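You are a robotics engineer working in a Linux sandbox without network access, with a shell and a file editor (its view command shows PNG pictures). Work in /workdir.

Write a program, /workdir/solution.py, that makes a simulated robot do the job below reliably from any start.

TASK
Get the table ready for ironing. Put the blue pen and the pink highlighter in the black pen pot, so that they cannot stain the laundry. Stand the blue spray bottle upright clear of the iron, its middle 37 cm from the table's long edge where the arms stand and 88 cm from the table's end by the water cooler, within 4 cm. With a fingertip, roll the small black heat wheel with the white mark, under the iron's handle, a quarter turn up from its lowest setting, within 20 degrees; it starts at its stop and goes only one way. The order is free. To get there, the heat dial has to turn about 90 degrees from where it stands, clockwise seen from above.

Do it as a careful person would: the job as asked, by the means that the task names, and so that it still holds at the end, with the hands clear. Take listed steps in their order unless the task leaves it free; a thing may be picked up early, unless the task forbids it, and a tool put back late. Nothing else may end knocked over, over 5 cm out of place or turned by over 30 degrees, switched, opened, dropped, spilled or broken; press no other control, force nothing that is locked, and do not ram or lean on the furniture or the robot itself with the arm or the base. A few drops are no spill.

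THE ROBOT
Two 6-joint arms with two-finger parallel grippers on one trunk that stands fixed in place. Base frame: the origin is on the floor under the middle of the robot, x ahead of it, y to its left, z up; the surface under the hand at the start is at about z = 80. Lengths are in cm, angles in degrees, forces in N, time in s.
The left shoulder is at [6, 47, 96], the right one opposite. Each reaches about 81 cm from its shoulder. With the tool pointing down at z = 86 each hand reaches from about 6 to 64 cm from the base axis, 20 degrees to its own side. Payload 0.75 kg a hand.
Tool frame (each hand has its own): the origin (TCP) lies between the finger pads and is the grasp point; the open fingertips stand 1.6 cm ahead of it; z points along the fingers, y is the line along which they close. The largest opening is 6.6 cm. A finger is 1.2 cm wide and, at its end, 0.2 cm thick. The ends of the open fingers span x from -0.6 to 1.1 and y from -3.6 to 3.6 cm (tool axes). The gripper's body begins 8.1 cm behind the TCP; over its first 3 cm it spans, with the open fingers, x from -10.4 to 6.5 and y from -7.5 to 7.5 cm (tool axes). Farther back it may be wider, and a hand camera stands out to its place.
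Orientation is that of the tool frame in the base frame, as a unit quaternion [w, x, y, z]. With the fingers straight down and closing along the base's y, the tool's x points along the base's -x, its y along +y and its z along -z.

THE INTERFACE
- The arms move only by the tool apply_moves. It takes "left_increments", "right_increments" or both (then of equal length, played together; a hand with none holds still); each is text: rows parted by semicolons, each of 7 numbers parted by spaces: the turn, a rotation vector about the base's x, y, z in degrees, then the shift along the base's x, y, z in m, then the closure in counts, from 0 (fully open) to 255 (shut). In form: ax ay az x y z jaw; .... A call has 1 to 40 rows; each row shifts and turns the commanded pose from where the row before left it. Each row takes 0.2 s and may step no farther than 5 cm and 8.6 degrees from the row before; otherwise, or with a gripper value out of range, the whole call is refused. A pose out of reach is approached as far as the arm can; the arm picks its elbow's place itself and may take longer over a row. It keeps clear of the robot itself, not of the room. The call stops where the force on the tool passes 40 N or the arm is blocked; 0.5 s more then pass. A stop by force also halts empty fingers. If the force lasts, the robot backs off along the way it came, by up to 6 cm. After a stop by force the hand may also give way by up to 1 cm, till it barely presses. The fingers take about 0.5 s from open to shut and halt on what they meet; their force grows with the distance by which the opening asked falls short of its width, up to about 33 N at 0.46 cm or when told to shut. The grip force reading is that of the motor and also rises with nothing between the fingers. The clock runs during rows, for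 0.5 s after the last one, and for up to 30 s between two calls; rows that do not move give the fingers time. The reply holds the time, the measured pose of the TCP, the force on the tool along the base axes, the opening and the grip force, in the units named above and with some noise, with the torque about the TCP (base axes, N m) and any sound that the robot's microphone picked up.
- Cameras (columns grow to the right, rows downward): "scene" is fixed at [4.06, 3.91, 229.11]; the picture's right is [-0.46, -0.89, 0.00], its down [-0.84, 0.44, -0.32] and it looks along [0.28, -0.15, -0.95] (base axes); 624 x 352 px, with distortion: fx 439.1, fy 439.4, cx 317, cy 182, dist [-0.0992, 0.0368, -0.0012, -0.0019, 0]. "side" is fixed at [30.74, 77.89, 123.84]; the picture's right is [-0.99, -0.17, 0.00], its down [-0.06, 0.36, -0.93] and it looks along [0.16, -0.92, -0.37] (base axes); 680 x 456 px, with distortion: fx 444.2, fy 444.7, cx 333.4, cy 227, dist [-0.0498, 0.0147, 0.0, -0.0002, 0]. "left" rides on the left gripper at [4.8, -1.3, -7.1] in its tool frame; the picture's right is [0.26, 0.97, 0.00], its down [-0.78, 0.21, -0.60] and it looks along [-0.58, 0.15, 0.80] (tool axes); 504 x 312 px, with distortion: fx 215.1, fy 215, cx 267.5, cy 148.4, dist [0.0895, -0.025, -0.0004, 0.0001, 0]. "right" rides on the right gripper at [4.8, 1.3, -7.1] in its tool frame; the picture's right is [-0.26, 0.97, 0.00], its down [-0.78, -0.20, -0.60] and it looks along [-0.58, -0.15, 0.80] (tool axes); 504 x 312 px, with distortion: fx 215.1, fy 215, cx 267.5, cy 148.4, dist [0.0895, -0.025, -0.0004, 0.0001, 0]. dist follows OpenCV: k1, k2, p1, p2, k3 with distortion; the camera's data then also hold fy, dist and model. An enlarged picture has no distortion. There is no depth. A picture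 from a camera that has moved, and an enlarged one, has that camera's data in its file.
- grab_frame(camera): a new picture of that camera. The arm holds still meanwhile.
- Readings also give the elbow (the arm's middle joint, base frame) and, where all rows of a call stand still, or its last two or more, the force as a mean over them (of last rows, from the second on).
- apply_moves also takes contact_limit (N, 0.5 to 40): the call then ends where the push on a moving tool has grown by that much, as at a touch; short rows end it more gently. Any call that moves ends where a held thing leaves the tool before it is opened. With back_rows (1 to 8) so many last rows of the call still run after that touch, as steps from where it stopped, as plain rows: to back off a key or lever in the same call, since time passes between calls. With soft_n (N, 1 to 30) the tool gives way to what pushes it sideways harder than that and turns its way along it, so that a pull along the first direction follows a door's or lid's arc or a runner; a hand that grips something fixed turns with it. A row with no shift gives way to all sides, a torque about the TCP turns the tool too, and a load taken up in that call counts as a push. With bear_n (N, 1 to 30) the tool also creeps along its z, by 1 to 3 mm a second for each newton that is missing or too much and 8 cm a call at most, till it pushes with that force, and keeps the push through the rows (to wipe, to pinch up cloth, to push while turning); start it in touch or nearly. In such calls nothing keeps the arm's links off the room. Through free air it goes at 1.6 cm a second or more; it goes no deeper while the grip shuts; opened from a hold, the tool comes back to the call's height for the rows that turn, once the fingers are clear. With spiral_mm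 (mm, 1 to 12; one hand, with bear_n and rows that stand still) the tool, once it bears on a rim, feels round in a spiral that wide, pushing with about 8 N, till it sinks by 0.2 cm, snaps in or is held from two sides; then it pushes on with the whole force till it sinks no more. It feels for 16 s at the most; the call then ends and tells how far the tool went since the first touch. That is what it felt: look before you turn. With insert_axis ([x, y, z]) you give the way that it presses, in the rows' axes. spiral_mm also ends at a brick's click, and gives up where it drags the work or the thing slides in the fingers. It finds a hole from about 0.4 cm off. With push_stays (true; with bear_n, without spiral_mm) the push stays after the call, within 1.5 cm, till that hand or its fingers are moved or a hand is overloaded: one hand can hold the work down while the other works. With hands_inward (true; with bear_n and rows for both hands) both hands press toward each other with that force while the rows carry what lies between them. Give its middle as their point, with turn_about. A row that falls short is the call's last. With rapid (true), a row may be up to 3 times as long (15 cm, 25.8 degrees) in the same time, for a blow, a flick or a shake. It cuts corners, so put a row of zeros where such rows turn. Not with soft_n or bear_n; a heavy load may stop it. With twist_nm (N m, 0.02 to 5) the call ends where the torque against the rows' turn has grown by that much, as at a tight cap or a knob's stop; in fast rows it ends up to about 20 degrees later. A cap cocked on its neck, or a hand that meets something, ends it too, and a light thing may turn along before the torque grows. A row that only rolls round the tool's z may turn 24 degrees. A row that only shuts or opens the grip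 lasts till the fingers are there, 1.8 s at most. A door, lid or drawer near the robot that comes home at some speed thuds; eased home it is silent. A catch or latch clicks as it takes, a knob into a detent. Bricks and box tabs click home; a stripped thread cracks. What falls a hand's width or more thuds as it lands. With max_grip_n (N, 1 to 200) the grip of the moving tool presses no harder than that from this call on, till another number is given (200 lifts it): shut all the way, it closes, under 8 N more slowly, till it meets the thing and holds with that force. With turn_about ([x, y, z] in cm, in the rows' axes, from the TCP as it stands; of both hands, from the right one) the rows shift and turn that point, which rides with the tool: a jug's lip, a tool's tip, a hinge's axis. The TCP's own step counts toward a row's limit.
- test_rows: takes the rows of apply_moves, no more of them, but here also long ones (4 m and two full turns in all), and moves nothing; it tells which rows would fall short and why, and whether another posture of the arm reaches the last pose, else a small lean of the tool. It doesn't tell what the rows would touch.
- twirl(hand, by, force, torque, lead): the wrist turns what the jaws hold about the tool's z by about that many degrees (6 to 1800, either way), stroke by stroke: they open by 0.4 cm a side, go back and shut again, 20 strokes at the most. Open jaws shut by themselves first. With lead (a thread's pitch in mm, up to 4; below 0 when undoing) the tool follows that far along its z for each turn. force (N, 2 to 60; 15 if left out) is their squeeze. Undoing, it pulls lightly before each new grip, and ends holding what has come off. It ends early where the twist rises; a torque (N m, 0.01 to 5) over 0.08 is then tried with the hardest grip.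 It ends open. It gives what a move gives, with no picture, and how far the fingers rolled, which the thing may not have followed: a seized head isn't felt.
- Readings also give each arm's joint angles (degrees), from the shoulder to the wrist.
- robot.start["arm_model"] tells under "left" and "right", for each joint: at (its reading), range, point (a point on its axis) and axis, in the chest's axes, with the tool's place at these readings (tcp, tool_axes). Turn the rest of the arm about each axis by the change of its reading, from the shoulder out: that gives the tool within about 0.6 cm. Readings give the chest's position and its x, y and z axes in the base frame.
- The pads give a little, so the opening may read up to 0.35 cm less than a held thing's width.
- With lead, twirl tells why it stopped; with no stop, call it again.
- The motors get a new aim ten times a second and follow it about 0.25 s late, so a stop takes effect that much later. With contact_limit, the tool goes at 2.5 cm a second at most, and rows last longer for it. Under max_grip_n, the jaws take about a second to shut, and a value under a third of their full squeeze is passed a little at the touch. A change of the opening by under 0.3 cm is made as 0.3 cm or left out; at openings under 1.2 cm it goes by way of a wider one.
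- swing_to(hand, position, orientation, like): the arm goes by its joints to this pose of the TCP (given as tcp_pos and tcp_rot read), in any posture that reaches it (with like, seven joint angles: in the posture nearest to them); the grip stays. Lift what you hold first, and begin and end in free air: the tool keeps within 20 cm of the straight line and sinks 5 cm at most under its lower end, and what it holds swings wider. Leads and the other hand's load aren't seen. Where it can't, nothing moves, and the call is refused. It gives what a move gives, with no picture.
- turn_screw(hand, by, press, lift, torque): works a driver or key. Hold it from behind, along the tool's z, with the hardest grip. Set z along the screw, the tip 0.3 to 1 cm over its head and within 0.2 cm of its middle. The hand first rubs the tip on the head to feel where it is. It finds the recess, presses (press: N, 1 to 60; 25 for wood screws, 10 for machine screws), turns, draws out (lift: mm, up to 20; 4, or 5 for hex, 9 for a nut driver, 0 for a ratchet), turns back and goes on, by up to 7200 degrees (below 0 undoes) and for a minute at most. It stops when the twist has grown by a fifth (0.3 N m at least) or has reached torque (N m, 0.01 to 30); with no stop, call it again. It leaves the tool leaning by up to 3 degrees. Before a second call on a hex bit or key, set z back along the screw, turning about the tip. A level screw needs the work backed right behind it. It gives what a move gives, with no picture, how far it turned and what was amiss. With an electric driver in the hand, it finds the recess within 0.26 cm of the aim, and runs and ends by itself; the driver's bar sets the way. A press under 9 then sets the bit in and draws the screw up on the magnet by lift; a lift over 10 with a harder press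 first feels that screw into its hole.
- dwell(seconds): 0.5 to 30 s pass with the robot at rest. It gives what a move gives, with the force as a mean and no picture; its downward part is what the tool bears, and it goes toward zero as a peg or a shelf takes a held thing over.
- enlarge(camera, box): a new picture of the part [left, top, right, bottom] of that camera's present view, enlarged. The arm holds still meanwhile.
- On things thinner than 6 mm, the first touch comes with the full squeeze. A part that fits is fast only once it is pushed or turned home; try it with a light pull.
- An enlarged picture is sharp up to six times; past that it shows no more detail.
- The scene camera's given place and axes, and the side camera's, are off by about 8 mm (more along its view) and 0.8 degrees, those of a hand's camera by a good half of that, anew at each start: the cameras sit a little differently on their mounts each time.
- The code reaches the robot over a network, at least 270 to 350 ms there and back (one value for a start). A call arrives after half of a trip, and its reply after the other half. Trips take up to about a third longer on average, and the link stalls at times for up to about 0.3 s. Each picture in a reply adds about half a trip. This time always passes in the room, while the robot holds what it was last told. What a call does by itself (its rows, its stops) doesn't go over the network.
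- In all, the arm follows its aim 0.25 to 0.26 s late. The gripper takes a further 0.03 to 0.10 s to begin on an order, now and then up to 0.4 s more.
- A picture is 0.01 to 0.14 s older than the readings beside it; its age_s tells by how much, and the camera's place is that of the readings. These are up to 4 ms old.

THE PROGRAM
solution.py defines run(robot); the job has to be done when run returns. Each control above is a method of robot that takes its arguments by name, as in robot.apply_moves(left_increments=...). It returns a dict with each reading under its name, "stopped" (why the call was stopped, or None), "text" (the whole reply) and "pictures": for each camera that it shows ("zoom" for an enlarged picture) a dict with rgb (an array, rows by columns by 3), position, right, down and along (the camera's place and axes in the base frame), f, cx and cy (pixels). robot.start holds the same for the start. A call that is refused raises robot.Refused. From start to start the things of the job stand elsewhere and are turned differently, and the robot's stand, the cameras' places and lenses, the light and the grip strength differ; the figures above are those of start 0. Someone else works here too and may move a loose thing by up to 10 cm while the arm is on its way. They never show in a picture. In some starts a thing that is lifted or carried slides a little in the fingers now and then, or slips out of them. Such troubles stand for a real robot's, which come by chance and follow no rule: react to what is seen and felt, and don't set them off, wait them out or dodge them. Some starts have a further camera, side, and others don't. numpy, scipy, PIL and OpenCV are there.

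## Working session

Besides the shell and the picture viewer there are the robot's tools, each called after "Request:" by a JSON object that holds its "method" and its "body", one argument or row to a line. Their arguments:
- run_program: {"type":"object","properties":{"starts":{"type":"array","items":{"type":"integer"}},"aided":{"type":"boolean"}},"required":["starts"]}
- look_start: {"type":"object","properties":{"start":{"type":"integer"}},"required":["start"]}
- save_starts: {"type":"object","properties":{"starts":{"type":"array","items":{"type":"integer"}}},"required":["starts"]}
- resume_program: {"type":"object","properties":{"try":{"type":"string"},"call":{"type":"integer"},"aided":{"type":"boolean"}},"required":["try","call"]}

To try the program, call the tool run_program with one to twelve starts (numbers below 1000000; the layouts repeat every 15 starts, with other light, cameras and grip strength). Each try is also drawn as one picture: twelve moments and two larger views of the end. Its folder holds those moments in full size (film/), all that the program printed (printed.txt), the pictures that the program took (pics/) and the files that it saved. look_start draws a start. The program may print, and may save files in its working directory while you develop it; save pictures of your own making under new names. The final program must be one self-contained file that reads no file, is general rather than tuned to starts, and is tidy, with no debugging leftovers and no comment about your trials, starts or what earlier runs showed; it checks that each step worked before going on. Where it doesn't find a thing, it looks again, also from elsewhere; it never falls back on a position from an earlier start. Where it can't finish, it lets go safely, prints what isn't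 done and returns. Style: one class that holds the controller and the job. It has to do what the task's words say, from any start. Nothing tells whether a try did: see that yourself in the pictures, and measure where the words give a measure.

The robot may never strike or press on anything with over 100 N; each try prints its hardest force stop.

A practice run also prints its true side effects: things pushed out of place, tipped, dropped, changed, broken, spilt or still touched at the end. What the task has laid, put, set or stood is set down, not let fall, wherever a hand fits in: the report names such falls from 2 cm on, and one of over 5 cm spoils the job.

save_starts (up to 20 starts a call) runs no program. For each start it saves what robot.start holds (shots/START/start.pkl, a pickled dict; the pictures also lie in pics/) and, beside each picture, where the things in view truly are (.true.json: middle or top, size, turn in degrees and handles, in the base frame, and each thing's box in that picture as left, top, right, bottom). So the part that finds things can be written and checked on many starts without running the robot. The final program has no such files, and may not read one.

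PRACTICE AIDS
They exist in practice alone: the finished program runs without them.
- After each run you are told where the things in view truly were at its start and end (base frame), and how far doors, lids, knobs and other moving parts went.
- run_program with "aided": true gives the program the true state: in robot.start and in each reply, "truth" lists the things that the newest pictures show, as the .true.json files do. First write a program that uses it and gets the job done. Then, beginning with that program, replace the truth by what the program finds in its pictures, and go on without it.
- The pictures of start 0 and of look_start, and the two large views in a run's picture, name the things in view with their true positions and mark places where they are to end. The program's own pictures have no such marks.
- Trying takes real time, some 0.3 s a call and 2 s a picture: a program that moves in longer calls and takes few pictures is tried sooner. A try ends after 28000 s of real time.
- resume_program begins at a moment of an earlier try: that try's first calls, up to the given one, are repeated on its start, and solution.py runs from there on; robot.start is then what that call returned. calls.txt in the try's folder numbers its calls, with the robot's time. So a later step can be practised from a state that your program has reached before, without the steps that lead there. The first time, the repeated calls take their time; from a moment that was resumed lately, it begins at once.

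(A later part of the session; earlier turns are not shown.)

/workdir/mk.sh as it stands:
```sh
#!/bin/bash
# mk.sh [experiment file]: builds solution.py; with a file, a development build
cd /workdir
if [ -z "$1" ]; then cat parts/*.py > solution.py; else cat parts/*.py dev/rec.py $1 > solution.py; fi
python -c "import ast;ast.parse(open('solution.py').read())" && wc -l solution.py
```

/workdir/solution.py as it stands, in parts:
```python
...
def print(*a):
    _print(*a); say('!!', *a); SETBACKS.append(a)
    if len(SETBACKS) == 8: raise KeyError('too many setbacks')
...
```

```bash
cd /workdir; cat parts/40_find.py parts/45_table.py; head -5 parts/50_watch.py
```

```text
    # --------------------------------------------------------- finding things

    @staticmethod
    def outline(eye, solids, place, step, half):
        """The shadow that convex solids throw from the eye on the table, round their place."""
        shadow = np.zeros((2 * half + 1, 2 * half + 1), np.uint8)
        for solid in solids:
            rays = apply(place, solid) - eye
            cast = eye + rays * (TABLE_Z - eye[2]) / np.minimum(rays[:, 2:], -1.0)
            pixels = ((cast - place[:3, 3])[:, 1::-1] / step + half) * 16
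            cv2.fillConvexPoly(shadow, cv2.convexHull(pixels.round().astype(np.int32)), 1, shift=4)
        return shadow.astype(np.float32)

    def kinds_at(self, name, pictures, points):
        """The tints at these points, and where they are seen; for the pot, the holes of its mesh are closed first."""
        if name == "pot":
            pictures = [dict(picture, rgb=cv2.morphologyEx(picture["rgb"], cv2.MORPH_OPEN, None))
                        for picture in pictures]
        colours, seen = self.sample(pictures, points)
        return tints(colours), seen

    def fit_shape(self, name, pictures, centre, headings, reach, step):
        """Slide a thing's outline over the pictures; gives the best score, up to 1, and place."""
        eye = pictures[-1]["pose"][:3, 3]
        corners = np.vstack(solids_of(name))
        growth = (eye[2] - TABLE_Z) / (eye[2] - TABLE_Z - corners[:, 2].max())
        size = np.linalg.norm(corners[:, :2], axis=1).max() * growth + np.linalg.norm((centre - eye)[:2]) * (growth - 1)
        half, slide = int((size + 1.5) / step), int(reach / step)
        span = (half + slide) * step
        kinds, seen = self.kinds_at(name, pictures, self.grid(centre - span, centre + span + step / 2, step))
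        margin = cv2.getStructuringElement(cv2.MORPH_ELLIPSE, (2 * round(0.8 / step) + 1,) * 2)
        best = (-1.0, None)
        for heading in headings:
            place, score, hidden = pose(turn(heading * UP), centre), 0.0, 0.0
            for kind, weight, solids in reversed(SHAPES[name]):
                inside = self.outline(eye, solids, place, step, half)
                around = (cv2.dilate(inside, margin) - inside) * (1 - hidden)
                inside, hidden = inside * (1 - hidden), np.maximum(hidden, inside)
                template = inside / (inside.sum() + 1) - around / (around.sum() + 1)
                score = score + weight * cv2.matchTemplate((kinds[kind] - 0.5) * seen, template, cv2.TM_CCORR)
            cell = np.unravel_index(score.argmax(), score.shape)
            if score[cell] > best[0]:
                best = (score[cell], shifted(place, np.r_[(np.array(cell) - slide) * step, 0]))
        return best

    def find(self, name, pictures, area=WORK_AREA):
        """The score and place of the best match for a thing within an area."""
        eye = pictures[-1]["pose"][:3, 3]
        kind, _, solids = SHAPES[name][0]
        points = self.grid(*area, 0.3, TABLE_Z + np.vstack(solids)[:, 2].mean())
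        kinds, seen = self.kinds_at(name, pictures, points)
        shown = kinds[kind] * seen
        blur = 3.0 + np.ptp(np.vstack(solids)[:, 1])
        blobs = ndimage.gaussian_filter(shown, blur) - ndimage.gaussian_filter(shown, 2 * blur)
        peaks = (blobs == ndimage.maximum_filter(blobs, 15)) & (blobs > 0.02)
        spots = points[peaks][np.argsort(-blobs[peaks])[:6]]
        headings = [0] if name == "pot" else range(0, 360, 9)
        fits = [self.fit_shape(name, pictures, np.r_[spot[:2], TABLE_Z], headings, 6.0, 0.25) for spot in spots]
        if not fits:
            return 0.0, None
        _, place = max(fits, key=lambda fit: fit[0])
        headings = [0] if name == "pot" else heading_of(place[:3, 0]) + np.r_[-6:7:1.5, 174:187:1.5]
        return self.fit_shape(name, pictures, place[:3, 3], headings, 1.6, 0.1)

    def find_long_edge(self, pictures):
        """A frame on the table's near edge, with x across the table and y along it, or None."""
        points = self.grid((10, -50), (42, 50), 0.1, 0.0)[:, ::10]
        best = (0.0, None)
        for heading in np.arange(-6, 6.1, 0.25):
            frame = pose(turn(heading * UP), TABLE_Z * UP)
            colours, seen = self.sample(pictures, apply(frame, points))
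            light = ndimage.gaussian_filter1d(np.log(colours.mean(axis=2) + 0.03), 1.0, axis=0)
            both = seen[4:] & seen[:-4]
            share = (np.tanh(np.abs(light[4:] - light[:-4]) / 0.1) * both).sum(axis=1) / (both.sum(axis=1) + 5)
            lines = np.flatnonzero((share > 0.4) & (share == ndimage.maximum_filter1d(share, 15)))
            if len(lines) and share[lines[-1]] + 0.2 * points[lines[-1], 0, 0] > best[0]:
                across = points[lines[-1] + 2, 0, 0]
                best = (share[lines[-1]] + 0.2 * points[lines[-1], 0, 0], frame @ pose(np.eye(3), [across, 0, 0]))
        return best[1]

    def find_end(self, picture, edge):
        """How far along its edge the table ends at the cooler's wooden stand, or None."""
        points = self.grid((20, 70), (42, 150), 0.2, 0.0)
        colours, seen = self.sample([picture], apply(edge, points))
        wood = ndimage.binary_opening((tints(colours)["wood"] > 0.5) & seen, np.ones((3, 8)))
        first = wood.argmax(axis=1)
        ends = [points[row, column, 1] for row, column in enumerate(first)
                if column > 10 and seen[row, column - 10:column].all()]
        return np.percentile(ends, 15) if len(ends) > 20 else None  # things on the stand hide some of its wood

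    def find_mark(self, picture, centre, heading):
        """The wheel's middle and its mark's heading, given rough values of both, or None."""
        points = self.grid(centre - 4.5, centre + 4.5, 0.04, centre[2])
        colours, seen = self.sample([picture], points)
        light = np.log(colours.mean(axis=2) + 0.05) * seen
        ridge = cv2.morphologyEx(light, cv2.MORPH_TOPHAT, cv2.getStructuringElement(cv2.MORPH_ELLIPSE, (19, 19)))
        labels, count = ndimage.label((ridge > 0.45) & (ridge > 0.62 * ndimage.maximum_filter(ridge, 25)) & seen)
        best = (0.0, None)
        for label in range(1, count + 1):
            spots = points[labels == label]
            if len(spots) < 60:
                continue
            spreads, axes = np.linalg.eigh(np.cov(spots[:, :2].T))
            width, length = np.sqrt(12 * spreads)
            for found in heading_of(axes[:, 1]), heading_of(-axes[:, 1]):
                middle = spots.mean(axis=0) - MARK_RADIUS * level(found)
                off = np.linalg.norm(middle - centre)
                score = ridge[labels == label].mean() / (2 + off + abs(wrap(found - heading)) / 60)
                if 0.9 < length < 1.8 and width < 0.5 and off < 2.5 and score > best[0]:
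                    best = (score, (middle, found))
        return best[1]

    def find_in_pot(self, name, pictures):
        """The length of a pen that shows in the pot, and its place as it leans from the floor to the rim."""
        pot, radius = self.places["pot"][:3, 3], THICKNESS[name] / 2
        inner = POT_RADIUS - 0.3 - radius
```

```bash
cd /workdir; ./mk.sh; cp solution.py final_033.py; rm -rf parts_033; cp -r parts parts_033; python -m pyflakes solution.py 2>&1 | head; python - <<'EOF'
import ast,re,collections
src=open('/workdir/solution.py').read(); t=ast.parse(src)
names=[n.name for n in ast.walk(t) if isinstance(n,(ast.FunctionDef,ast.ClassDef))]
for n in t.body:
    if isinstance(n,ast.Assign):
        names+=[x.id for tt in n.targets for x in ast.walk(tt) if isinstance(x,ast.Name)]
print('unused',[n for n in names if len(re.findall(r'\b'+n+r'\b',src))<2])
print('attrs once',[a for a,c in collections.Counter(re.findall(r'self\.(\w+)',src)).items() if c<2 and a not in names])
print('max line',max(map(len,src.splitlines())),'lines',len(src.splitlines()))
print(re.findall(r'.*(?:truth|open\(|pickle|trial|debug|start \d).*',src))
EOF
```

```text
1364 solution.py
python3.13: No module named pyflakes
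unused ['__init__']
attrs once []
max line 120 lines 1364
[]
```

Request:
{"method": "run_program", "body": {
  "starts": [20010,20011,20012,20013,20014,20015,20016,20017,20021,20022,20023,20024]
}}

```text
start 20010: the program ran to its end; ended at 724 s after 355 calls; force stops 0; side effects: none; picture: runs/033_start20010/film.png
truly, at the start (base frame, cm): heat dial middle [69.0, -21.0, 86.3], turned to 0.0 degrees (shut 0.0, open 210.0); pen middle [40.1, 27.9, 80.5], turned -149.0 degrees; pen pot middle [44.5, 16.5, 84.9], turned 171.0 degrees; highlighter middle [44.7, -4.3, 80.8], turned 91.0 degrees; blue spray bottle middle [51.0, -5.0, 86.9], turned -90.0 degrees; packing table top [84.0, 17.0, 80.0], turned -90.0 degrees; strip of tape middle [36.5, -79.8, 80.0], turned -90.0 degrees; strip of tape middle [42.5, -79.8, 80.0], turned -90.0 degrees; strip of tape middle [48.5, -79.8, 80.0], turned -90.0 degrees; trigger middle [51.0, -1.5, 94.3], turned to -0.0 degrees (shut 0.0, open 20.0); spray head middle [51.0, -3.9, 89.5], turned -90.0 degrees; creased handkerchief middle [65.8, -61.3, 80.1], its own corners [[51.8, -48.6, 80.1], [52.7, -73.4, 80.2], [78.2, -73.1, 80.1], [77.3, -48.2, 80.1]], 100% lying open
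truly, at the end (base frame, cm): heat dial middle [69.0, -21.0, 86.3], turned to 83.8 degrees (shut 0.0, open 210.0); pen middle [45.1, 16.8, 86.2], turned -178.0 degrees; pen pot middle [44.5, 16.5, 84.9], turned 171.0 degrees; highlighter middle [34.8, -3.9, 80.8], turned -14.0 degrees; blue spray bottle middle [60.4, 25.7, 86.9], turned -49.0 degrees; packing table top [84.0, 17.0, 80.0], turned -90.0 degrees; strip of tape middle [36.5, -79.8, 80.0], turned -90.0 degrees; strip of tape middle [42.5, -79.8, 80.0], turned -90.0 degrees; strip of tape middle [48.5, -79.8, 80.0], turned -90.0 degrees
truly, parts that move: heat dial turns from 0 (shut) to 210 (open) degrees: 0 at the start, 0 to 83.8 on the way, 83.8 at the end; trigger turns from 0 (shut) to 20 (open) degrees: -0 at the start, -0 to -0 on the way, -0 at the end
Setback: the highlighter is no longer where it was seen
Setback: the highlighter is no longer where it was seen
Setback: the highlighter is no longer where it was seen
Setback: the highlighter is no longer where it was seen
Setback: the highlighter is no longer where it was seen
Setback: the highlighter is no longer where it was seen
Not done: highlighter

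start 20011: the program ran to its end; ended at 518 s after 242 calls; force stops 0; side effects: none; picture: runs/033_start20011/film.png
truly, at the start (base frame, cm): heat dial middle [69.0, -31.0, 86.3], turned to 0.0 degrees (shut 0.0, open 210.0); pen middle [38.6, 15.6, 80.5], turned -73.0 degrees; pen pot middle [46.0, -3.5, 84.9], turned 37.0 degrees; highlighter middle [33.5, -22.8, 80.8], turned 52.0 degrees; blue spray bottle middle [51.0, -15.0, 86.9], turned -90.0 degrees; packing table top [84.0, 7.0, 80.0], turned -90.0 degrees; trigger middle [51.0, -11.5, 94.3], turned to -0.0 degrees (shut 0.0, open 20.0); spray head middle [51.0, -13.9, 89.5], turned -90.0 degrees; strip of tape middle [36.5, -89.8, 80.0], turned -90.0 degrees; strip of tape middle [42.5, -89.8, 80.0], turned -90.0 degrees
truly, at the end (base frame, cm): heat dial middle [69.0, -31.0, 86.3], turned to 91.6 degrees (shut 0.0, open 210.0); pen middle [46.3, -4.0, 86.2], turned 154.0 degrees; pen pot middle [46.0, -3.5, 84.9], turned 37.0 degrees; highlighter middle [46.7, -2.4, 86.3], turned -105.0 degrees; blue spray bottle middle [60.6, 17.0, 86.9], turned -23.0 degrees; packing table top [84.0, 7.0, 80.0], turned -90.0 degrees; strip of tape middle [36.5, -89.8, 80.0], turned -90.0 degrees
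truly, parts that move: heat dial turns from 0 (shut) to 210 (open) degrees: 0 at the start, 0 to 91.6 on the way, 91.6 at the end; trigger turns from 0 (shut) to 20 (open) degrees: -0 at the start, -0 to -0 on the way, -0 at the end
The table is ready for ironing.

start 20012: the program ran to its end; ended at 444 s after 223 calls; force stops 0; side effects: none; picture: runs/033_start20012/film.png
truly, at the start (base frame, cm): heat dial middle [69.0, -21.0, 86.3], turned to 0.0 degrees (shut 0.0, open 210.0); pen middle [48.3, 34.1, 80.5], turned 100.0 degrees; pen pot middle [42.4, 8.4, 84.9], turned 173.0 degrees; highlighter middle [31.9, -21.3, 80.8], turned -103.0 degrees; blue spray bottle middle [51.0, -5.0, 86.9], turned -90.0 degrees; packing table top [84.0, 17.0, 80.0], turned -90.0 degrees; strip of tape middle [36.5, -79.8, 80.0], turned -90.0 degrees; strip of tape middle [42.5, -79.8, 80.0], turned -90.0 degrees; trigger middle [51.0, -1.5, 94.3], turned to -0.0 degrees (shut 0.0, open 20.0); spray head middle [51.0, -3.9, 89.5], turned -90.0 degrees; strip of tape middle [48.5, -79.8, 80.0], turned -90.0 degrees; creased handkerchief middle [65.8, -61.3, 80.1], its own corners [[51.8, -48.6, 80.1], [52.7, -73.4, 80.2], [78.2, -73.1, 80.1], [77.3, -48.2, 80.1]], 100% lying open
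truly, at the end (base frame, cm): heat dial middle [69.0, -21.0, 86.3], turned to 85.1 degrees (shut 0.0, open 210.0); pen middle [41.9, 7.6, 86.3], turned -176.0 degrees; pen pot middle [42.4, 8.4, 84.9], turned 173.0 degrees; highlighter middle [43.3, 9.6, 86.4], turned -129.0 degrees; blue spray bottle middle [60.7, 26.5, 86.9], turned -49.0 degrees; packing table top [84.0, 17.0, 80.0], turned -90.0 degrees; strip of tape middle [36.5, -79.8, 80.0], turned -90.0 degrees; strip of tape middle [42.5, -79.8, 80.0], turned -90.0 degrees; strip of tape middle [48.5, -79.8, 80.0], turned -90.0 degrees
truly, parts that move: heat dial turns from 0 (shut) to 210 (open) degrees: 0 at the start, 0 to 85.1 on the way, 85.1 at the end; trigger turns from 0 (shut) to 20 (open) degrees: -0 at the start, -0 to -0 on the way, -0 at the end
Setback: the pen slipped out of the fingers
The table is ready for ironing.

start 20013: the program ran to its end; ended at 498 s after 240 calls; force stops 0; side effects: none; picture: runs/033_start20013/film.png
truly, at the start (base frame, cm): heat dial middle [69.0, -21.0, 86.3], turned to 0.0 degrees (shut 0.0, open 210.0); pen middle [48.5, 29.4, 80.5], turned 97.0 degrees; pen pot middle [45.2, 15.0, 84.9], turned -173.0 degrees; highlighter middle [42.8, -30.4, 80.8], turned 5.0 degrees; blue spray bottle middle [51.0, -5.0, 86.9], turned -90.0 degrees; packing table top [84.0, 17.0, 80.0], turned -90.0 degrees; strip of tape middle [36.5, -79.8, 80.0], turned -90.0 degrees; trigger middle [51.0, -1.5, 94.3], turned to -0.0 degrees (shut 0.0, open 20.0); strip of tape middle [42.5, -79.8, 80.0], turned -90.0 degrees; spray head middle [51.0, -3.9, 89.5], turned -90.0 degrees; strip of tape middle [48.5, -79.8, 80.0], turned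 -90.0 degrees
truly, at the end (base frame, cm): heat dial middle [69.0, -21.0, 86.3], turned to 81.9 degrees (shut 0.0, open 210.0); pen middle [45.8, 16.1, 86.4], turned 3.0 degrees; pen pot middle [45.2, 15.0, 84.9], turned -173.0 degrees; highlighter middle [46.7, 14.8, 86.4], turned 11.0 degrees; blue spray bottle middle [60.7, 26.0, 86.9], turned -40.0 degrees; packing table top [84.0, 17.0, 80.0], turned -90.0 degrees; strip of tape middle [36.5, -79.8, 80.0], turned -90.0 degrees; strip of tape middle [42.5, -79.8, 80.0], turned -90.0 degrees; strip of tape middle [48.5, -79.8, 80.0], turned -90.0 degrees
truly, parts that move: heat dial turns from 0 (shut) to 210 (open) degrees: 0 at the start, 0 to 81.9 on the way, 81.9 at the end; trigger turns from 0 (shut) to 20 (open) degrees: -0 at the start, -0 to -0 on the way, -0 at the end
The table is ready for ironing.

start 20014: the program ran to its end; ended at 444 s after 225 calls; force stops 0; side effects: none; picture: runs/033_start20014/film.png
truly, at the start (base frame, cm): heat dial middle [69.0, -21.0, 86.3], turned to 0.0 degrees (shut 0.0, open 210.0); pen middle [33.5, 23.2, 80.5], turned 124.0 degrees; pen pot middle [43.5, 7.8, 84.9], turned 118.0 degrees; highlighter middle [36.4, -15.0, 80.8], turned 23.0 degrees; blue spray bottle middle [51.0, -5.0, 86.9], turned -90.0 degrees; packing table top [84.0, 17.0, 80.0], turned -90.0 degrees; trigger middle [51.0, -1.5, 94.3], turned to -0.0 degrees (shut 0.0, open 20.0); spray head middle [51.0, -3.9, 89.5], turned -90.0 degrees; strip of tape middle [36.5, -79.8, 80.0], turned -90.0 degrees; strip of tape middle [42.5, -79.8, 80.0], turned -90.0 degrees; strip of tape middle [48.5, -79.8, 80.0], turned -90.0 degrees
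truly, at the end (base frame, cm): heat dial middle [69.0, -21.0, 86.3], turned to 85.9 degrees (shut 0.0, open 210.0); pen middle [43.9, 7.0, 86.3], turned -15.0 degrees; pen pot middle [43.5, 7.8, 84.9], turned 118.0 degrees; highlighter middle [44.5, 9.3, 86.4], turned -119.0 degrees; blue spray bottle middle [61.1, 26.2, 86.9], turned -50.0 degrees; packing table top [84.0, 17.0, 80.0], turned -90.0 degrees; strip of tape middle [36.5, -79.8, 80.0], turned -90.0 degrees; strip of tape middle [42.5, -79.8, 80.0], turned -90.0 degrees; strip of tape middle [48.5, -79.8, 80.0], turned -90.0 degrees
truly, parts that move: heat dial turns from 0 (shut) to 210 (open) degrees: 0 at the start, 0 to 85.9 on the way, 85.9 at the end; trigger turns from 0 (shut) to 20 (open) degrees: -0 at the start, -0 to -0 on the way, -0 at the end
The table is ready for ironing.

start 20015: the program ran to its end; ended at 564 s after 297 calls; force stops 0; side effects: none; picture: runs/033_start20015/film.png
truly, at the start (base frame, cm): heat dial middle [74.0, -26.0, 86.3], turned to 0.0 degrees (shut 0.0, open 210.0); pen middle [37.7, 16.8, 80.5], turned 22.0 degrees; pen pot middle [48.1, 4.1, 84.9], turned -78.0 degrees; highlighter middle [40.7, -25.3, 80.8], turned 51.0 degrees; blue spray bottle middle [56.0, -10.0, 86.9], turned -90.0 degrees; packing table top [89.0, 12.0, 80.0], turned -90.0 degrees; strip of tape middle [41.5, -84.8, 80.0], turned -90.0 degrees; strip of tape middle [47.5, -84.8, 80.0], turned -90.0 degrees; trigger middle [56.0, -6.5, 94.3], turned to -0.0 degrees (shut 0.0, open 20.0); spray head middle [56.0, -8.9, 89.5], turned -90.0 degrees; strip of tape middle [53.5, -84.8, 80.0], turned -90.0 degrees
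truly, at the end (base frame, cm): heat dial middle [74.0, -26.0, 86.3], turned to 86.6 degrees (shut 0.0, open 210.0); pen middle [48.4, 3.7, 86.4], turned -57.0 degrees; pen pot middle [48.1, 4.1, 84.9], turned -77.0 degrees; highlighter middle [49.4, 5.3, 86.4], turned 46.0 degrees; blue spray bottle middle [65.5, 22.1, 86.9], turned -23.0 degrees; packing table top [89.0, 12.0, 80.0], turned -90.0 degrees; strip of tape middle [41.5, -84.8, 80.0], turned -90.0 degrees; strip of tape middle [47.5, -84.8, 80.0], turned -90.0 degrees
truly, parts that move: heat dial turns from 0 (shut) to 210 (open) degrees: 0 at the start, 0 to 86.6 on the way, 86.6 at the end; trigger turns from 0 (shut) to 20 (open) degrees: -0 at the start, -0 to -0 on the way, -0 at the end
The table is ready for ironing.

start 20016: the program ran to its end; ended at 459 s after 231 calls; force stops 0; side effects: none; picture: runs/033_start20016/film.png
truly, at the start (base frame, cm): heat dial middle [74.0, -21.0, 86.3], turned to 0.0 degrees (shut 0.0, open 210.0); pen middle [42.1, 24.8, 80.5], turned -168.0 degrees; pen pot middle [42.8, 14.1, 84.9], turned 65.0 degrees; highlighter middle [41.6, -9.4, 80.8], turned 13.0 degrees; blue spray bottle middle [56.0, -5.0, 86.9], turned -90.0 degrees; packing table top [89.0, 17.0, 80.0], turned -90.0 degrees; strip of tape middle [41.5, -79.8, 80.0], turned -90.0 degrees; strip of tape middle [47.5, -79.8, 80.0], turned -90.0 degrees; trigger middle [56.0, -1.5, 94.3], turned to -0.0 degrees (shut 0.0, open 20.0); strip of tape middle [53.5, -79.8, 80.0], turned -90.0 degrees; spray head middle [56.0, -3.9, 89.5], turned -90.0 degrees
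truly, at the end (base frame, cm): heat dial middle [74.0, -21.0, 86.3], turned to 85.6 degrees (shut 0.0, open 210.0); pen middle [43.4, 13.7, 86.3], turned -31.0 degrees; pen pot middle [42.9, 13.9, 84.9], turned 62.0 degrees; highlighter middle [45.0, 14.3, 86.5], turned 137.0 degrees; blue spray bottle middle [66.7, 26.6, 86.9], turned -36.0 degrees; packing table top [89.0, 17.0, 80.0], turned -90.0 degrees; strip of tape middle [41.5, -79.8, 80.0], turned -90.0 degrees; strip of tape middle [47.5, -79.8, 80.0], turned -90.0 degrees
truly, parts that move: heat dial turns from 0 (shut) to 210 (open) degrees: 0 at the start, 0 to 85.6 on the way, 85.6 at the end; trigger turns from 0 (shut) to 20 (open) degrees: -0 at the start, -0 to -0 on the way, -0 at the end
The table is ready for ironing.

start 20017: the program ran to its end; ended at 510 s after 245 calls; force stops 0; side effects: none; picture: runs/033_start20017/film.png
truly, at the start (base frame, cm): heat dial middle [69.0, -31.0, 86.3], turned to 0.0 degrees (shut 0.0, open 210.0); pen middle [37.8, 14.4, 80.5], turned -5.0 degrees; pen pot middle [44.2, -3.4, 84.9], turned -83.0 degrees; highlighter middle [53.3, -31.8, 80.8], turned 97.0 degrees; blue spray bottle middle [51.0, -15.0, 86.9], turned -90.0 degrees; packing table top [84.0, 7.0, 80.0], turned -90.0 degrees; spray head middle [51.0, -13.9, 89.5], turned -90.0 degrees; trigger middle [51.0, -11.5, 94.3], turned to -0.0 degrees (shut 0.0, open 20.0)
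truly, at the end (base frame, cm): heat dial middle [69.0, -31.0, 86.3], turned to 86.7 degrees (shut 0.0, open 210.0); pen middle [44.8, -4.4, 86.4], turned -175.0 degrees; pen pot middle [44.2, -3.4, 84.9], turned -83.0 degrees; highlighter middle [45.8, -2.8, 86.4], turned 2.0 degrees; blue spray bottle middle [60.9, 17.3, 86.9], turned -22.0 degrees; packing table top [84.0, 7.0, 80.0], turned -90.0 degrees; strip of tape middle [36.5, -89.8, 80.0], turned -90.0 degrees; strip of tape middle [42.5, -89.8, 80.0], turned -90.0 degrees
truly, parts that move: heat dial turns from 0 (shut) to 210 (open) degrees: 0 at the start, 0 to 86.7 on the way, 86.7 at the end; trigger turns from 0 (shut) to 20 (open) degrees: -0 at the start, -0 to -0 on the way, -0 at the end
The table is ready for ironing.

start 20021: the program ran to its end; ended at 499 s after 265 calls; force stops 0; side effects: none; picture: runs/033_start20021/film.png
truly, at the start (base frame, cm): heat dial middle [69.0, -26.0, 86.3], turned to 0.0 degrees (shut 0.0, open 210.0); pen middle [44.6, 19.0, 80.5], turned -6.0 degrees; pen pot middle [48.6, 9.2, 84.9], turned 148.0 degrees; highlighter middle [34.0, -20.4, 80.8], turned 111.0 degrees; blue spray bottle middle [51.0, -10.0, 86.9], turned -90.0 degrees; packing table top [84.0, 12.0, 80.0], turned -90.0 degrees; trigger middle [51.0, -6.5, 94.3], turned to -0.0 degrees (shut 0.0, open 20.0); strip of tape middle [36.5, -84.8, 80.0], turned -90.0 degrees; spray head middle [51.0, -8.9, 89.5], turned -90.0 degrees; strip of tape middle [42.5, -84.8, 80.0], turned -90.0 degrees; strip of tape middle [48.5, -84.8, 80.0], turned -90.0 degrees
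truly, at the end (base frame, cm): heat dial middle [69.0, -26.0, 86.3], turned to 92.4 degrees (shut 0.0, open 210.0); pen middle [49.0, 8.6, 86.2], turned 123.0 degrees; pen pot middle [48.7, 9.0, 84.9], turned 147.0 degrees; highlighter middle [50.4, 9.9, 86.5], turned 26.0 degrees; blue spray bottle middle [60.7, 22.0, 86.9], turned -49.0 degrees; packing table top [84.0, 12.0, 80.0], turned -90.0 degrees; strip of tape middle [36.5, -84.8, 80.0], turned -90.0 degrees; strip of tape middle [42.5, -84.8, 80.0], turned -90.0 degrees; strip of tape middle [48.5, -84.8, 80.0], turned -90.0 degrees
truly, parts that move: heat dial turns from 0 (shut) to 210 (open) degrees: 0 at the start, 0 to 92.4 on the way, 92.4 at the end; trigger turns from 0 (shut) to 20 (open) degrees: -0 at the start, -0 to -0 on the way, -0 at the end
Setback: the pen is no longer where it was seen
The table is ready for ironing.

start 20022: the program ran to its end; ended at 549 s after 261 calls; force stops 0; side effects: none; picture: runs/033_start20022/film.png
truly, at the start (base frame, cm): heat dial middle [69.0, -16.0, 86.3], turned to 0.0 degrees (shut 0.0, open 210.0); pen middle [43.8, 39.8, 80.5], turned -98.0 degrees; pen pot middle [43.7, 17.8, 84.9], turned -73.0 degrees; highlighter middle [35.6, -17.6, 80.8], turned 159.0 degrees; blue spray bottle middle [51.0, 0.0, 86.9], turned -90.0 degrees; packing table top [84.0, 22.0, 80.0], turned -90.0 degrees; strip of tape middle [36.5, -74.8, 80.0], turned -90.0 degrees; strip of tape middle [42.5, -74.8, 80.0], turned -90.0 degrees; trigger middle [51.0, 3.5, 94.3], turned to -0.0 degrees (shut 0.0, open 20.0); spray head middle [51.0, 1.1, 89.5], turned -90.0 degrees; strip of tape middle [48.5, -74.8, 80.0], turned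 -90.0 degrees; creased handkerchief middle [65.8, -56.3, 80.1], its own corners [[51.8, -43.6, 80.1], [52.8, -68.4, 80.2], [78.2, -68.1, 80.1], [77.3, -43.2, 80.1]], 100% lying open
truly, at the end (base frame, cm): heat dial middle [69.0, -16.0, 86.3], turned to 90.4 degrees (shut 0.0, open 210.0); pen middle [44.3, 18.7, 86.4], turned 174.0 degrees; pen pot middle [43.7, 17.8, 84.9], turned -73.0 degrees; highlighter middle [45.4, 17.2, 86.4], turned 178.0 degrees; blue spray bottle middle [60.5, 31.8, 86.9], turned -51.0 degrees; packing table top [84.0, 22.0, 80.0], turned -90.0 degrees; strip of tape middle [36.5, -74.8, 80.0], turned -90.0 degrees; strip of tape middle [42.5, -74.8, 80.0], turned -90.0 degrees; strip of tape middle [48.5, -74.8, 80.0], turned -90.0 degrees
truly, parts that move: heat dial turns from 0 (shut) to 210 (open) degrees: 0 at the start, 0 to 90.4 on the way, 90.4 at the end; trigger turns from 0 (shut) to 20 (open) degrees: -0 at the start, -0 to -0 on the way, -0 at the end
Setback: the highlighter slipped out of the fingers
The table is ready for ironing.

start 20023: the program ran to its end; ended at 470 s after 237 calls; force stops 0; side effects: none; picture: runs/033_start20023/film.png
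truly, at the start (base frame, cm): heat dial middle [74.0, -21.0, 86.3], turned to 0.0 degrees (shut 0.0, open 210.0); pen middle [49.8, 29.6, 80.5], turned 44.0 degrees; pen pot middle [45.0, 10.2, 84.9], turned -14.0 degrees; highlighter middle [46.6, -14.7, 80.8], turned -153.0 degrees; blue spray bottle middle [56.0, -5.0, 86.9], turned -90.0 degrees; packing table top [89.0, 17.0, 80.0], turned -90.0 degrees; strip of tape middle [41.5, -79.8, 80.0], turned -90.0 degrees; strip of tape middle [47.5, -79.8, 80.0], turned -90.0 degrees; trigger middle [56.0, -1.5, 94.3], turned to -0.0 degrees (shut 0.0, open 20.0); spray head middle [56.0, -3.9, 89.5], turned -90.0 degrees; strip of tape middle [53.5, -79.8, 80.0], turned -90.0 degrees
truly, at the end (base frame, cm): heat dial middle [74.0, -21.0, 86.3], turned to 94.1 degrees (shut 0.0, open 210.0); pen middle [45.7, 10.0, 86.2], turned -19.0 degrees; pen pot middle [45.0, 10.2, 84.9], turned -14.0 degrees; highlighter middle [45.6, 11.8, 86.4], turned 75.0 degrees; blue spray bottle middle [66.2, 26.4, 86.9], turned -35.0 degrees; packing table top [89.0, 17.0, 80.0], turned -90.0 degrees; strip of tape middle [41.5, -79.8, 80.0], turned -90.0 degrees; strip of tape middle [47.5, -79.8, 80.0], turned -90.0 degrees
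truly, parts that move: heat dial turns from 0 (shut) to 210 (open) degrees: 0 at the start, 0 to 94.1 on the way, 94.1 at the end; trigger turns from 0 (shut) to 20 (open) degrees: -0 at the start, -0 to -0 on the way, -0 at the end
Setback: the pen is no longer where it was seen
The table is ready for ironing.

start 20024: the program ran to its end; ended at 552 s after 278 calls; force stops 0; side effects: none; picture: runs/033_start20024/film.png
truly, at the start (base frame, cm): heat dial middle [69.0, -21.0, 86.3], turned to 0.0 degrees (shut 0.0, open 210.0); pen middle [49.6, 26.9, 80.5], turned 89.0 degrees; pen pot middle [46.2, 12.7, 84.9], turned 161.0 degrees; highlighter middle [34.7, -25.6, 80.8], turned -42.0 degrees; blue spray bottle middle [51.0, -5.0, 86.9], turned -90.0 degrees; packing table top [84.0, 17.0, 80.0], turned -90.0 degrees; strip of tape middle [36.5, -79.8, 80.0], turned -90.0 degrees; strip of tape middle [42.5, -79.8, 80.0], turned -90.0 degrees; trigger middle [51.0, -1.5, 94.3], turned to -0.0 degrees (shut 0.0, open 20.0); spray head middle [51.0, -3.9, 89.5], turned -90.0 degrees; strip of tape middle [48.5, -79.8, 80.0], turned -90.0 degrees; creased handkerchief middle [65.8, -61.3, 80.1], its own corners [[51.8, -48.6, 80.1], [52.7, -73.4, 80.2], [78.2, -73.1, 80.1], [77.3, -48.2, 80.1]], 100% lying open
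truly, at the end (base frame, cm): heat dial middle [69.0, -21.0, 86.3], turned to 88.2 degrees (shut 0.0, open 210.0); pen middle [46.9, 14.1, 86.5], turned -1.0 degrees; pen pot middle [46.2, 12.7, 84.9], turned 161.0 degrees; highlighter middle [47.5, 12.6, 86.3], turned 7.0 degrees; blue spray bottle middle [60.8, 26.8, 86.9], turned -49.0 degrees; packing table top [84.0, 17.0, 80.0], turned -90.0 degrees; strip of tape middle [36.5, -79.8, 80.0], turned -90.0 degrees; strip of tape middle [42.5, -79.8, 80.0], turned -90.0 degrees; strip of tape middle [48.5, -79.8, 80.0], turned -90.0 degrees
truly, parts that move: heat dial turns from 0 (shut) to 210 (open) degrees: 0 at the start, 0 to 88.2 on the way, 88.2 at the end; trigger turns from 0 (shut) to 20 (open) degrees: -0 at the start, -0 to -0 on the way, -0 at the end
The table is ready for ironing.
```

View /workdir/runs/033_start20010/film.png

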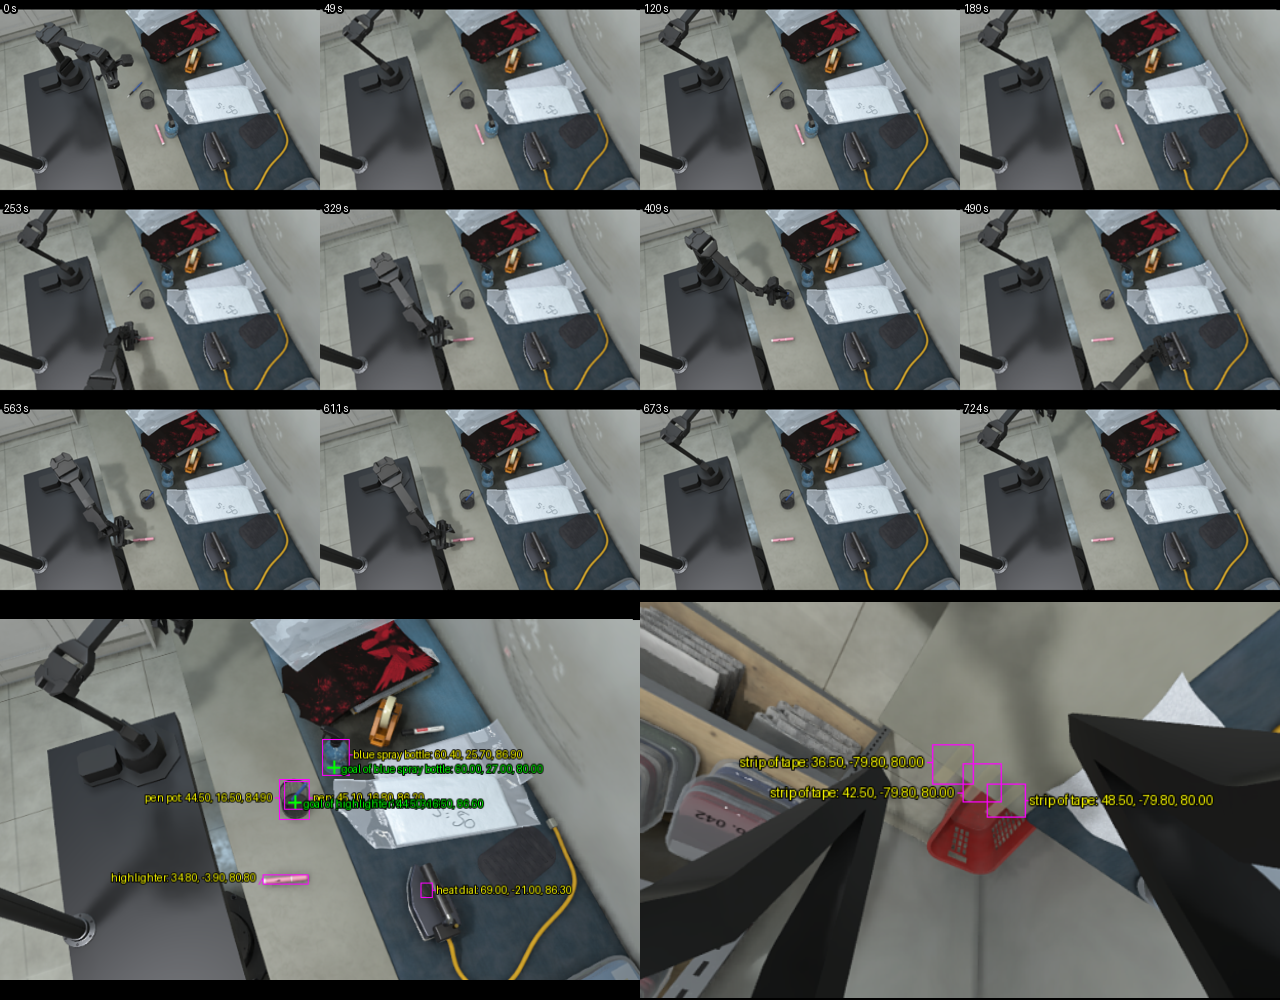

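```bash
cd /workdir; ls runs/033_start20010 | head; ls runs/033_start20010/pics | grep -c png; ls runs/033_start20010/pics | grep "left.*png" | tr '\n' ' '; echo; grep -n "left" runs/033_start20010/calls.txt | grep -v apply | cut -c1-100 | head -50; cat dev/full.py
```

```text
calls.txt
film
film.png
pics
printed.txt
solution.py
175
000_left.png 014_left.png 016_left.png 019_left.png 023_left.png 026_left.png 028_left.png 061_left.png 146_left.png 150_left.png 168_left.png 172_left.png 189_left.png 193_left.png 310_left.png 314_left.png 330_left.png 334_left.png 350_left.png 354_left.png 370_left.png 374_left.png 
for n in ('put_away','take','set_down','travel','lower','recover','observe','turn_wheel','carry','stroke','confirm'): trace(n)
for n in ('calibrate','find','find_in_pot','plan','bring','find_mark','disturbed'): trace(n,True)
_fs = IroningJob.fit_shape
def fit_shape(self, name, pictures, centre, headings, reach, step):
    r = _fs(self, name, pictures, centre, headings, reach, step)
    if reach == 6.0 and step == 0.1:
        say('= handfit', name, '%.2f' % r[0], apply(np.linalg.inv(self.places[name]), r[1][:3, 3])[:2]); DBG.append(('handfit', self.robot.n, [name, pictures, centre, headings], {}, r))
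    return r
IroningJob.fit_shape = fit_shape
_print = print; SETBACKS = []
def print(*a):
    _print(*a); say('!!', *a); SETBACKS.append(a)
    if len(SETBACKS) == 8: raise KeyError('too many setbacks')
def experiment(j): j.run()
```

```bash
cd /workdir; python - <<'EOF'
import cv2,numpy as np
ims=[cv2.imread(f'runs/033_start20010/pics/{n}_left.png') for n in (146,150,168,172,310,314)]
cv2.imwrite('v/a.png',np.vstack([np.hstack(ims[i:i+2]) for i in (0,2,4)]))
EOF
sed -n 135,155p runs/033_start20010/calls.txt | cut -c1-160
```

```text
135 312.7 s enlarge
136 313.4 s enlarge
137 314.0 s enlarge
138 314.6 s enlarge
139 319.5 s apply_moves
140 329.1 s apply_moves
141 329.5 s grab_frame
142 330.1 s enlarge
143 332.7 s grab_frame
144 334.7 s apply_moves
145 335.0 s grab_frame
146 335.6 s enlarge
147 338.4 s grab_frame
148 340.9 s apply_moves
149 343.5 s apply_moves
150 345.0 s apply_moves
151 354.2 s apply_moves
152 354.6 s grab_frame
153 355.2 s enlarge
154 355.8 s enlarge
155 356.4 s enlarge
```

View /workdir/v/a.png

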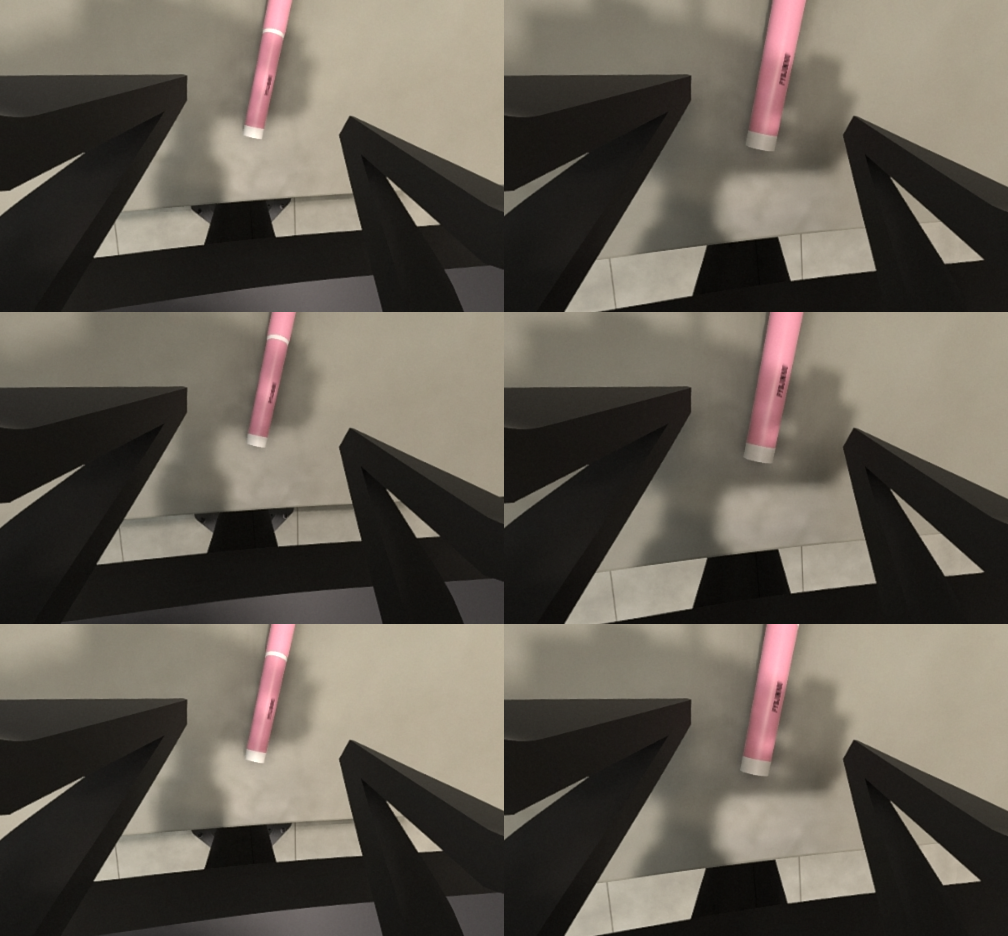

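```bash
cd /workdir; ./mk.sh dev/full.py
```

```text
1440 solution.py
```

Request:
{"method": "run_program", "body": {
  "starts": [20010,20021,20023],
  "aided": true
}}

```text
start 20010: the program ran to its end; ended at 569 s after 288 calls; force stops 0; side effects: none; picture: runs/034_start20010/film.png
truly, at the start (base frame, cm): heat dial middle [69.0, -21.0, 86.3], turned to 0.0 degrees (shut 0.0, open 210.0); pen middle [40.1, 27.9, 80.5], turned -149.0 degrees; pen pot middle [44.5, 16.5, 84.9], turned 171.0 degrees; highlighter middle [44.7, -4.3, 80.8], turned 91.0 degrees; blue spray bottle middle [51.0, -5.0, 86.9], turned -90.0 degrees; packing table top [84.0, 17.0, 80.0], turned -90.0 degrees; strip of tape middle [36.5, -79.8, 80.0], turned -90.0 degrees; strip of tape middle [42.5, -79.8, 80.0], turned -90.0 degrees; strip of tape middle [48.5, -79.8, 80.0], turned -90.0 degrees; trigger middle [51.0, -1.5, 94.3], turned to -0.0 degrees (shut 0.0, open 20.0); spray head middle [51.0, -3.9, 89.5], turned -90.0 degrees; creased handkerchief middle [65.8, -61.3, 80.1], its own corners [[51.8, -48.6, 80.1], [52.7, -73.4, 80.2], [78.2, -73.1, 80.1], [77.3, -48.2, 80.1]], 100% lying open
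truly, at the end (base frame, cm): heat dial middle [69.0, -21.0, 86.3], turned to 83.5 degrees (shut 0.0, open 210.0); pen middle [45.3, 17.9, 86.4], turned 172.0 degrees; pen pot middle [44.5, 16.5, 84.9], turned 171.0 degrees; highlighter middle [44.8, 15.9, 85.9], turned -174.0 degrees; blue spray bottle middle [60.2, 25.6, 86.9], turned -49.0 degrees; packing table top [84.0, 17.0, 80.0], turned -90.0 degrees; strip of tape middle [36.5, -79.8, 80.0], turned -90.0 degrees; strip of tape middle [42.5, -79.8, 80.0], turned -90.0 degrees; strip of tape middle [48.5, -79.8, 80.0], turned -90.0 degrees
truly, parts that move: heat dial turns from 0 (shut) to 210 (open) degrees: 0 at the start, 0 to 83.5 on the way, 83.5 at the end; trigger turns from 0 (shut) to 20 (open) degrees: -0 at the start, -0 to -0 on the way, -0 at the end
Setback: something has been moved
The table is ready for ironing.

start 20021: the program ran to its end; ended at 464 s after 246 calls; force stops 0; side effects: none; picture: runs/034_start20021/film.png
truly, at the start (base frame, cm): heat dial middle [69.0, -26.0, 86.3], turned to 0.0 degrees (shut 0.0, open 210.0); pen middle [44.6, 19.0, 80.5], turned -6.0 degrees; pen pot middle [48.6, 9.2, 84.9], turned 148.0 degrees; highlighter middle [34.0, -20.4, 80.8], turned 111.0 degrees; blue spray bottle middle [51.0, -10.0, 86.9], turned -90.0 degrees; packing table top [84.0, 12.0, 80.0], turned -90.0 degrees; trigger middle [51.0, -6.5, 94.3], turned to -0.0 degrees (shut 0.0, open 20.0); strip of tape middle [36.5, -84.8, 80.0], turned -90.0 degrees; spray head middle [51.0, -8.9, 89.5], turned -90.0 degrees; strip of tape middle [42.5, -84.8, 80.0], turned -90.0 degrees; strip of tape middle [48.5, -84.8, 80.0], turned -90.0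 degrees
truly, at the end (base frame, cm): heat dial middle [69.0, -26.0, 86.3], turned to 88.3 degrees (shut 0.0, open 210.0); pen middle [49.9, 10.1, 86.4], turned -67.0 degrees; pen pot middle [48.7, 9.0, 84.9], turned 146.0 degrees; highlighter middle [47.8, 7.5, 86.4], turned -129.0 degrees; blue spray bottle middle [61.2, 21.6, 86.9], turned -50.0 degrees; packing table top [84.0, 12.0, 80.0], turned -90.0 degrees; strip of tape middle [36.5, -84.8, 80.0], turned -90.0 degrees; strip of tape middle [42.5, -84.8, 80.0], turned -90.0 degrees; strip of tape middle [48.5, -84.8, 80.0], turned -90.0 degrees
truly, parts that move: heat dial turns from 0 (shut) to 210 (open) degrees: 0 at the start, 0 to 88.3 on the way, 88.3 at the end; trigger turns from 0 (shut) to 20 (open) degrees: -0 at the start, -0 to -0 on the way, -0 at the end
Setback: the highlighter slipped out of the fingers
The table is ready for ironing.

start 20023: the program ran to its end; ended at 471 s after 242 calls; force stops 0; side effects: none; picture: runs/034_start20023/film.png
truly, at the start (base frame, cm): heat dial middle [74.0, -21.0, 86.3], turned to 0.0 degrees (shut 0.0, open 210.0); pen middle [49.8, 29.6, 80.5], turned 44.0 degrees; pen pot middle [45.0, 10.2, 84.9], turned -14.0 degrees; highlighter middle [46.6, -14.7, 80.8], turned -153.0 degrees; blue spray bottle middle [56.0, -5.0, 86.9], turned -90.0 degrees; packing table top [89.0, 17.0, 80.0], turned -90.0 degrees; strip of tape middle [41.5, -79.8, 80.0], turned -90.0 degrees; strip of tape middle [47.5, -79.8, 80.0], turned -90.0 degrees; trigger middle [56.0, -1.5, 94.3], turned to -0.0 degrees (shut 0.0, open 20.0); spray head middle [56.0, -3.9, 89.5], turned -90.0 degrees; strip of tape middle [53.5,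 -79.8, 80.0], turned -90.0 degrees
truly, at the end (base frame, cm): heat dial middle [74.0, -21.0, 86.3], turned to 91.4 degrees (shut 0.0, open 210.0); pen middle [45.2, 9.6, 86.2], turned 129.0 degrees; pen pot middle [45.0, 10.0, 84.9], turned -18.0 degrees; highlighter middle [45.8, 11.4, 86.4], turned 68.0 degrees; blue spray bottle middle [66.2, 26.5, 86.9], turned -36.0 degrees; packing table top [89.0, 17.0, 80.0], turned -90.0 degrees; strip of tape middle [41.5, -79.8, 80.0], turned -90.0 degrees; strip of tape middle [47.5, -79.8, 80.0], turned -90.0 degrees
truly, parts that move: heat dial turns from 0 (shut) to 210 (open) degrees: 0 at the start, 0 to 91.4 on the way, 91.4 at the end; trigger turns from 0 (shut) to 20 (open) degrees: -0 at the start, -0 to -0 on the way, -0 at the end
Setback: the highlighter slipped out of the fingers
The table is ready for ironing.
```

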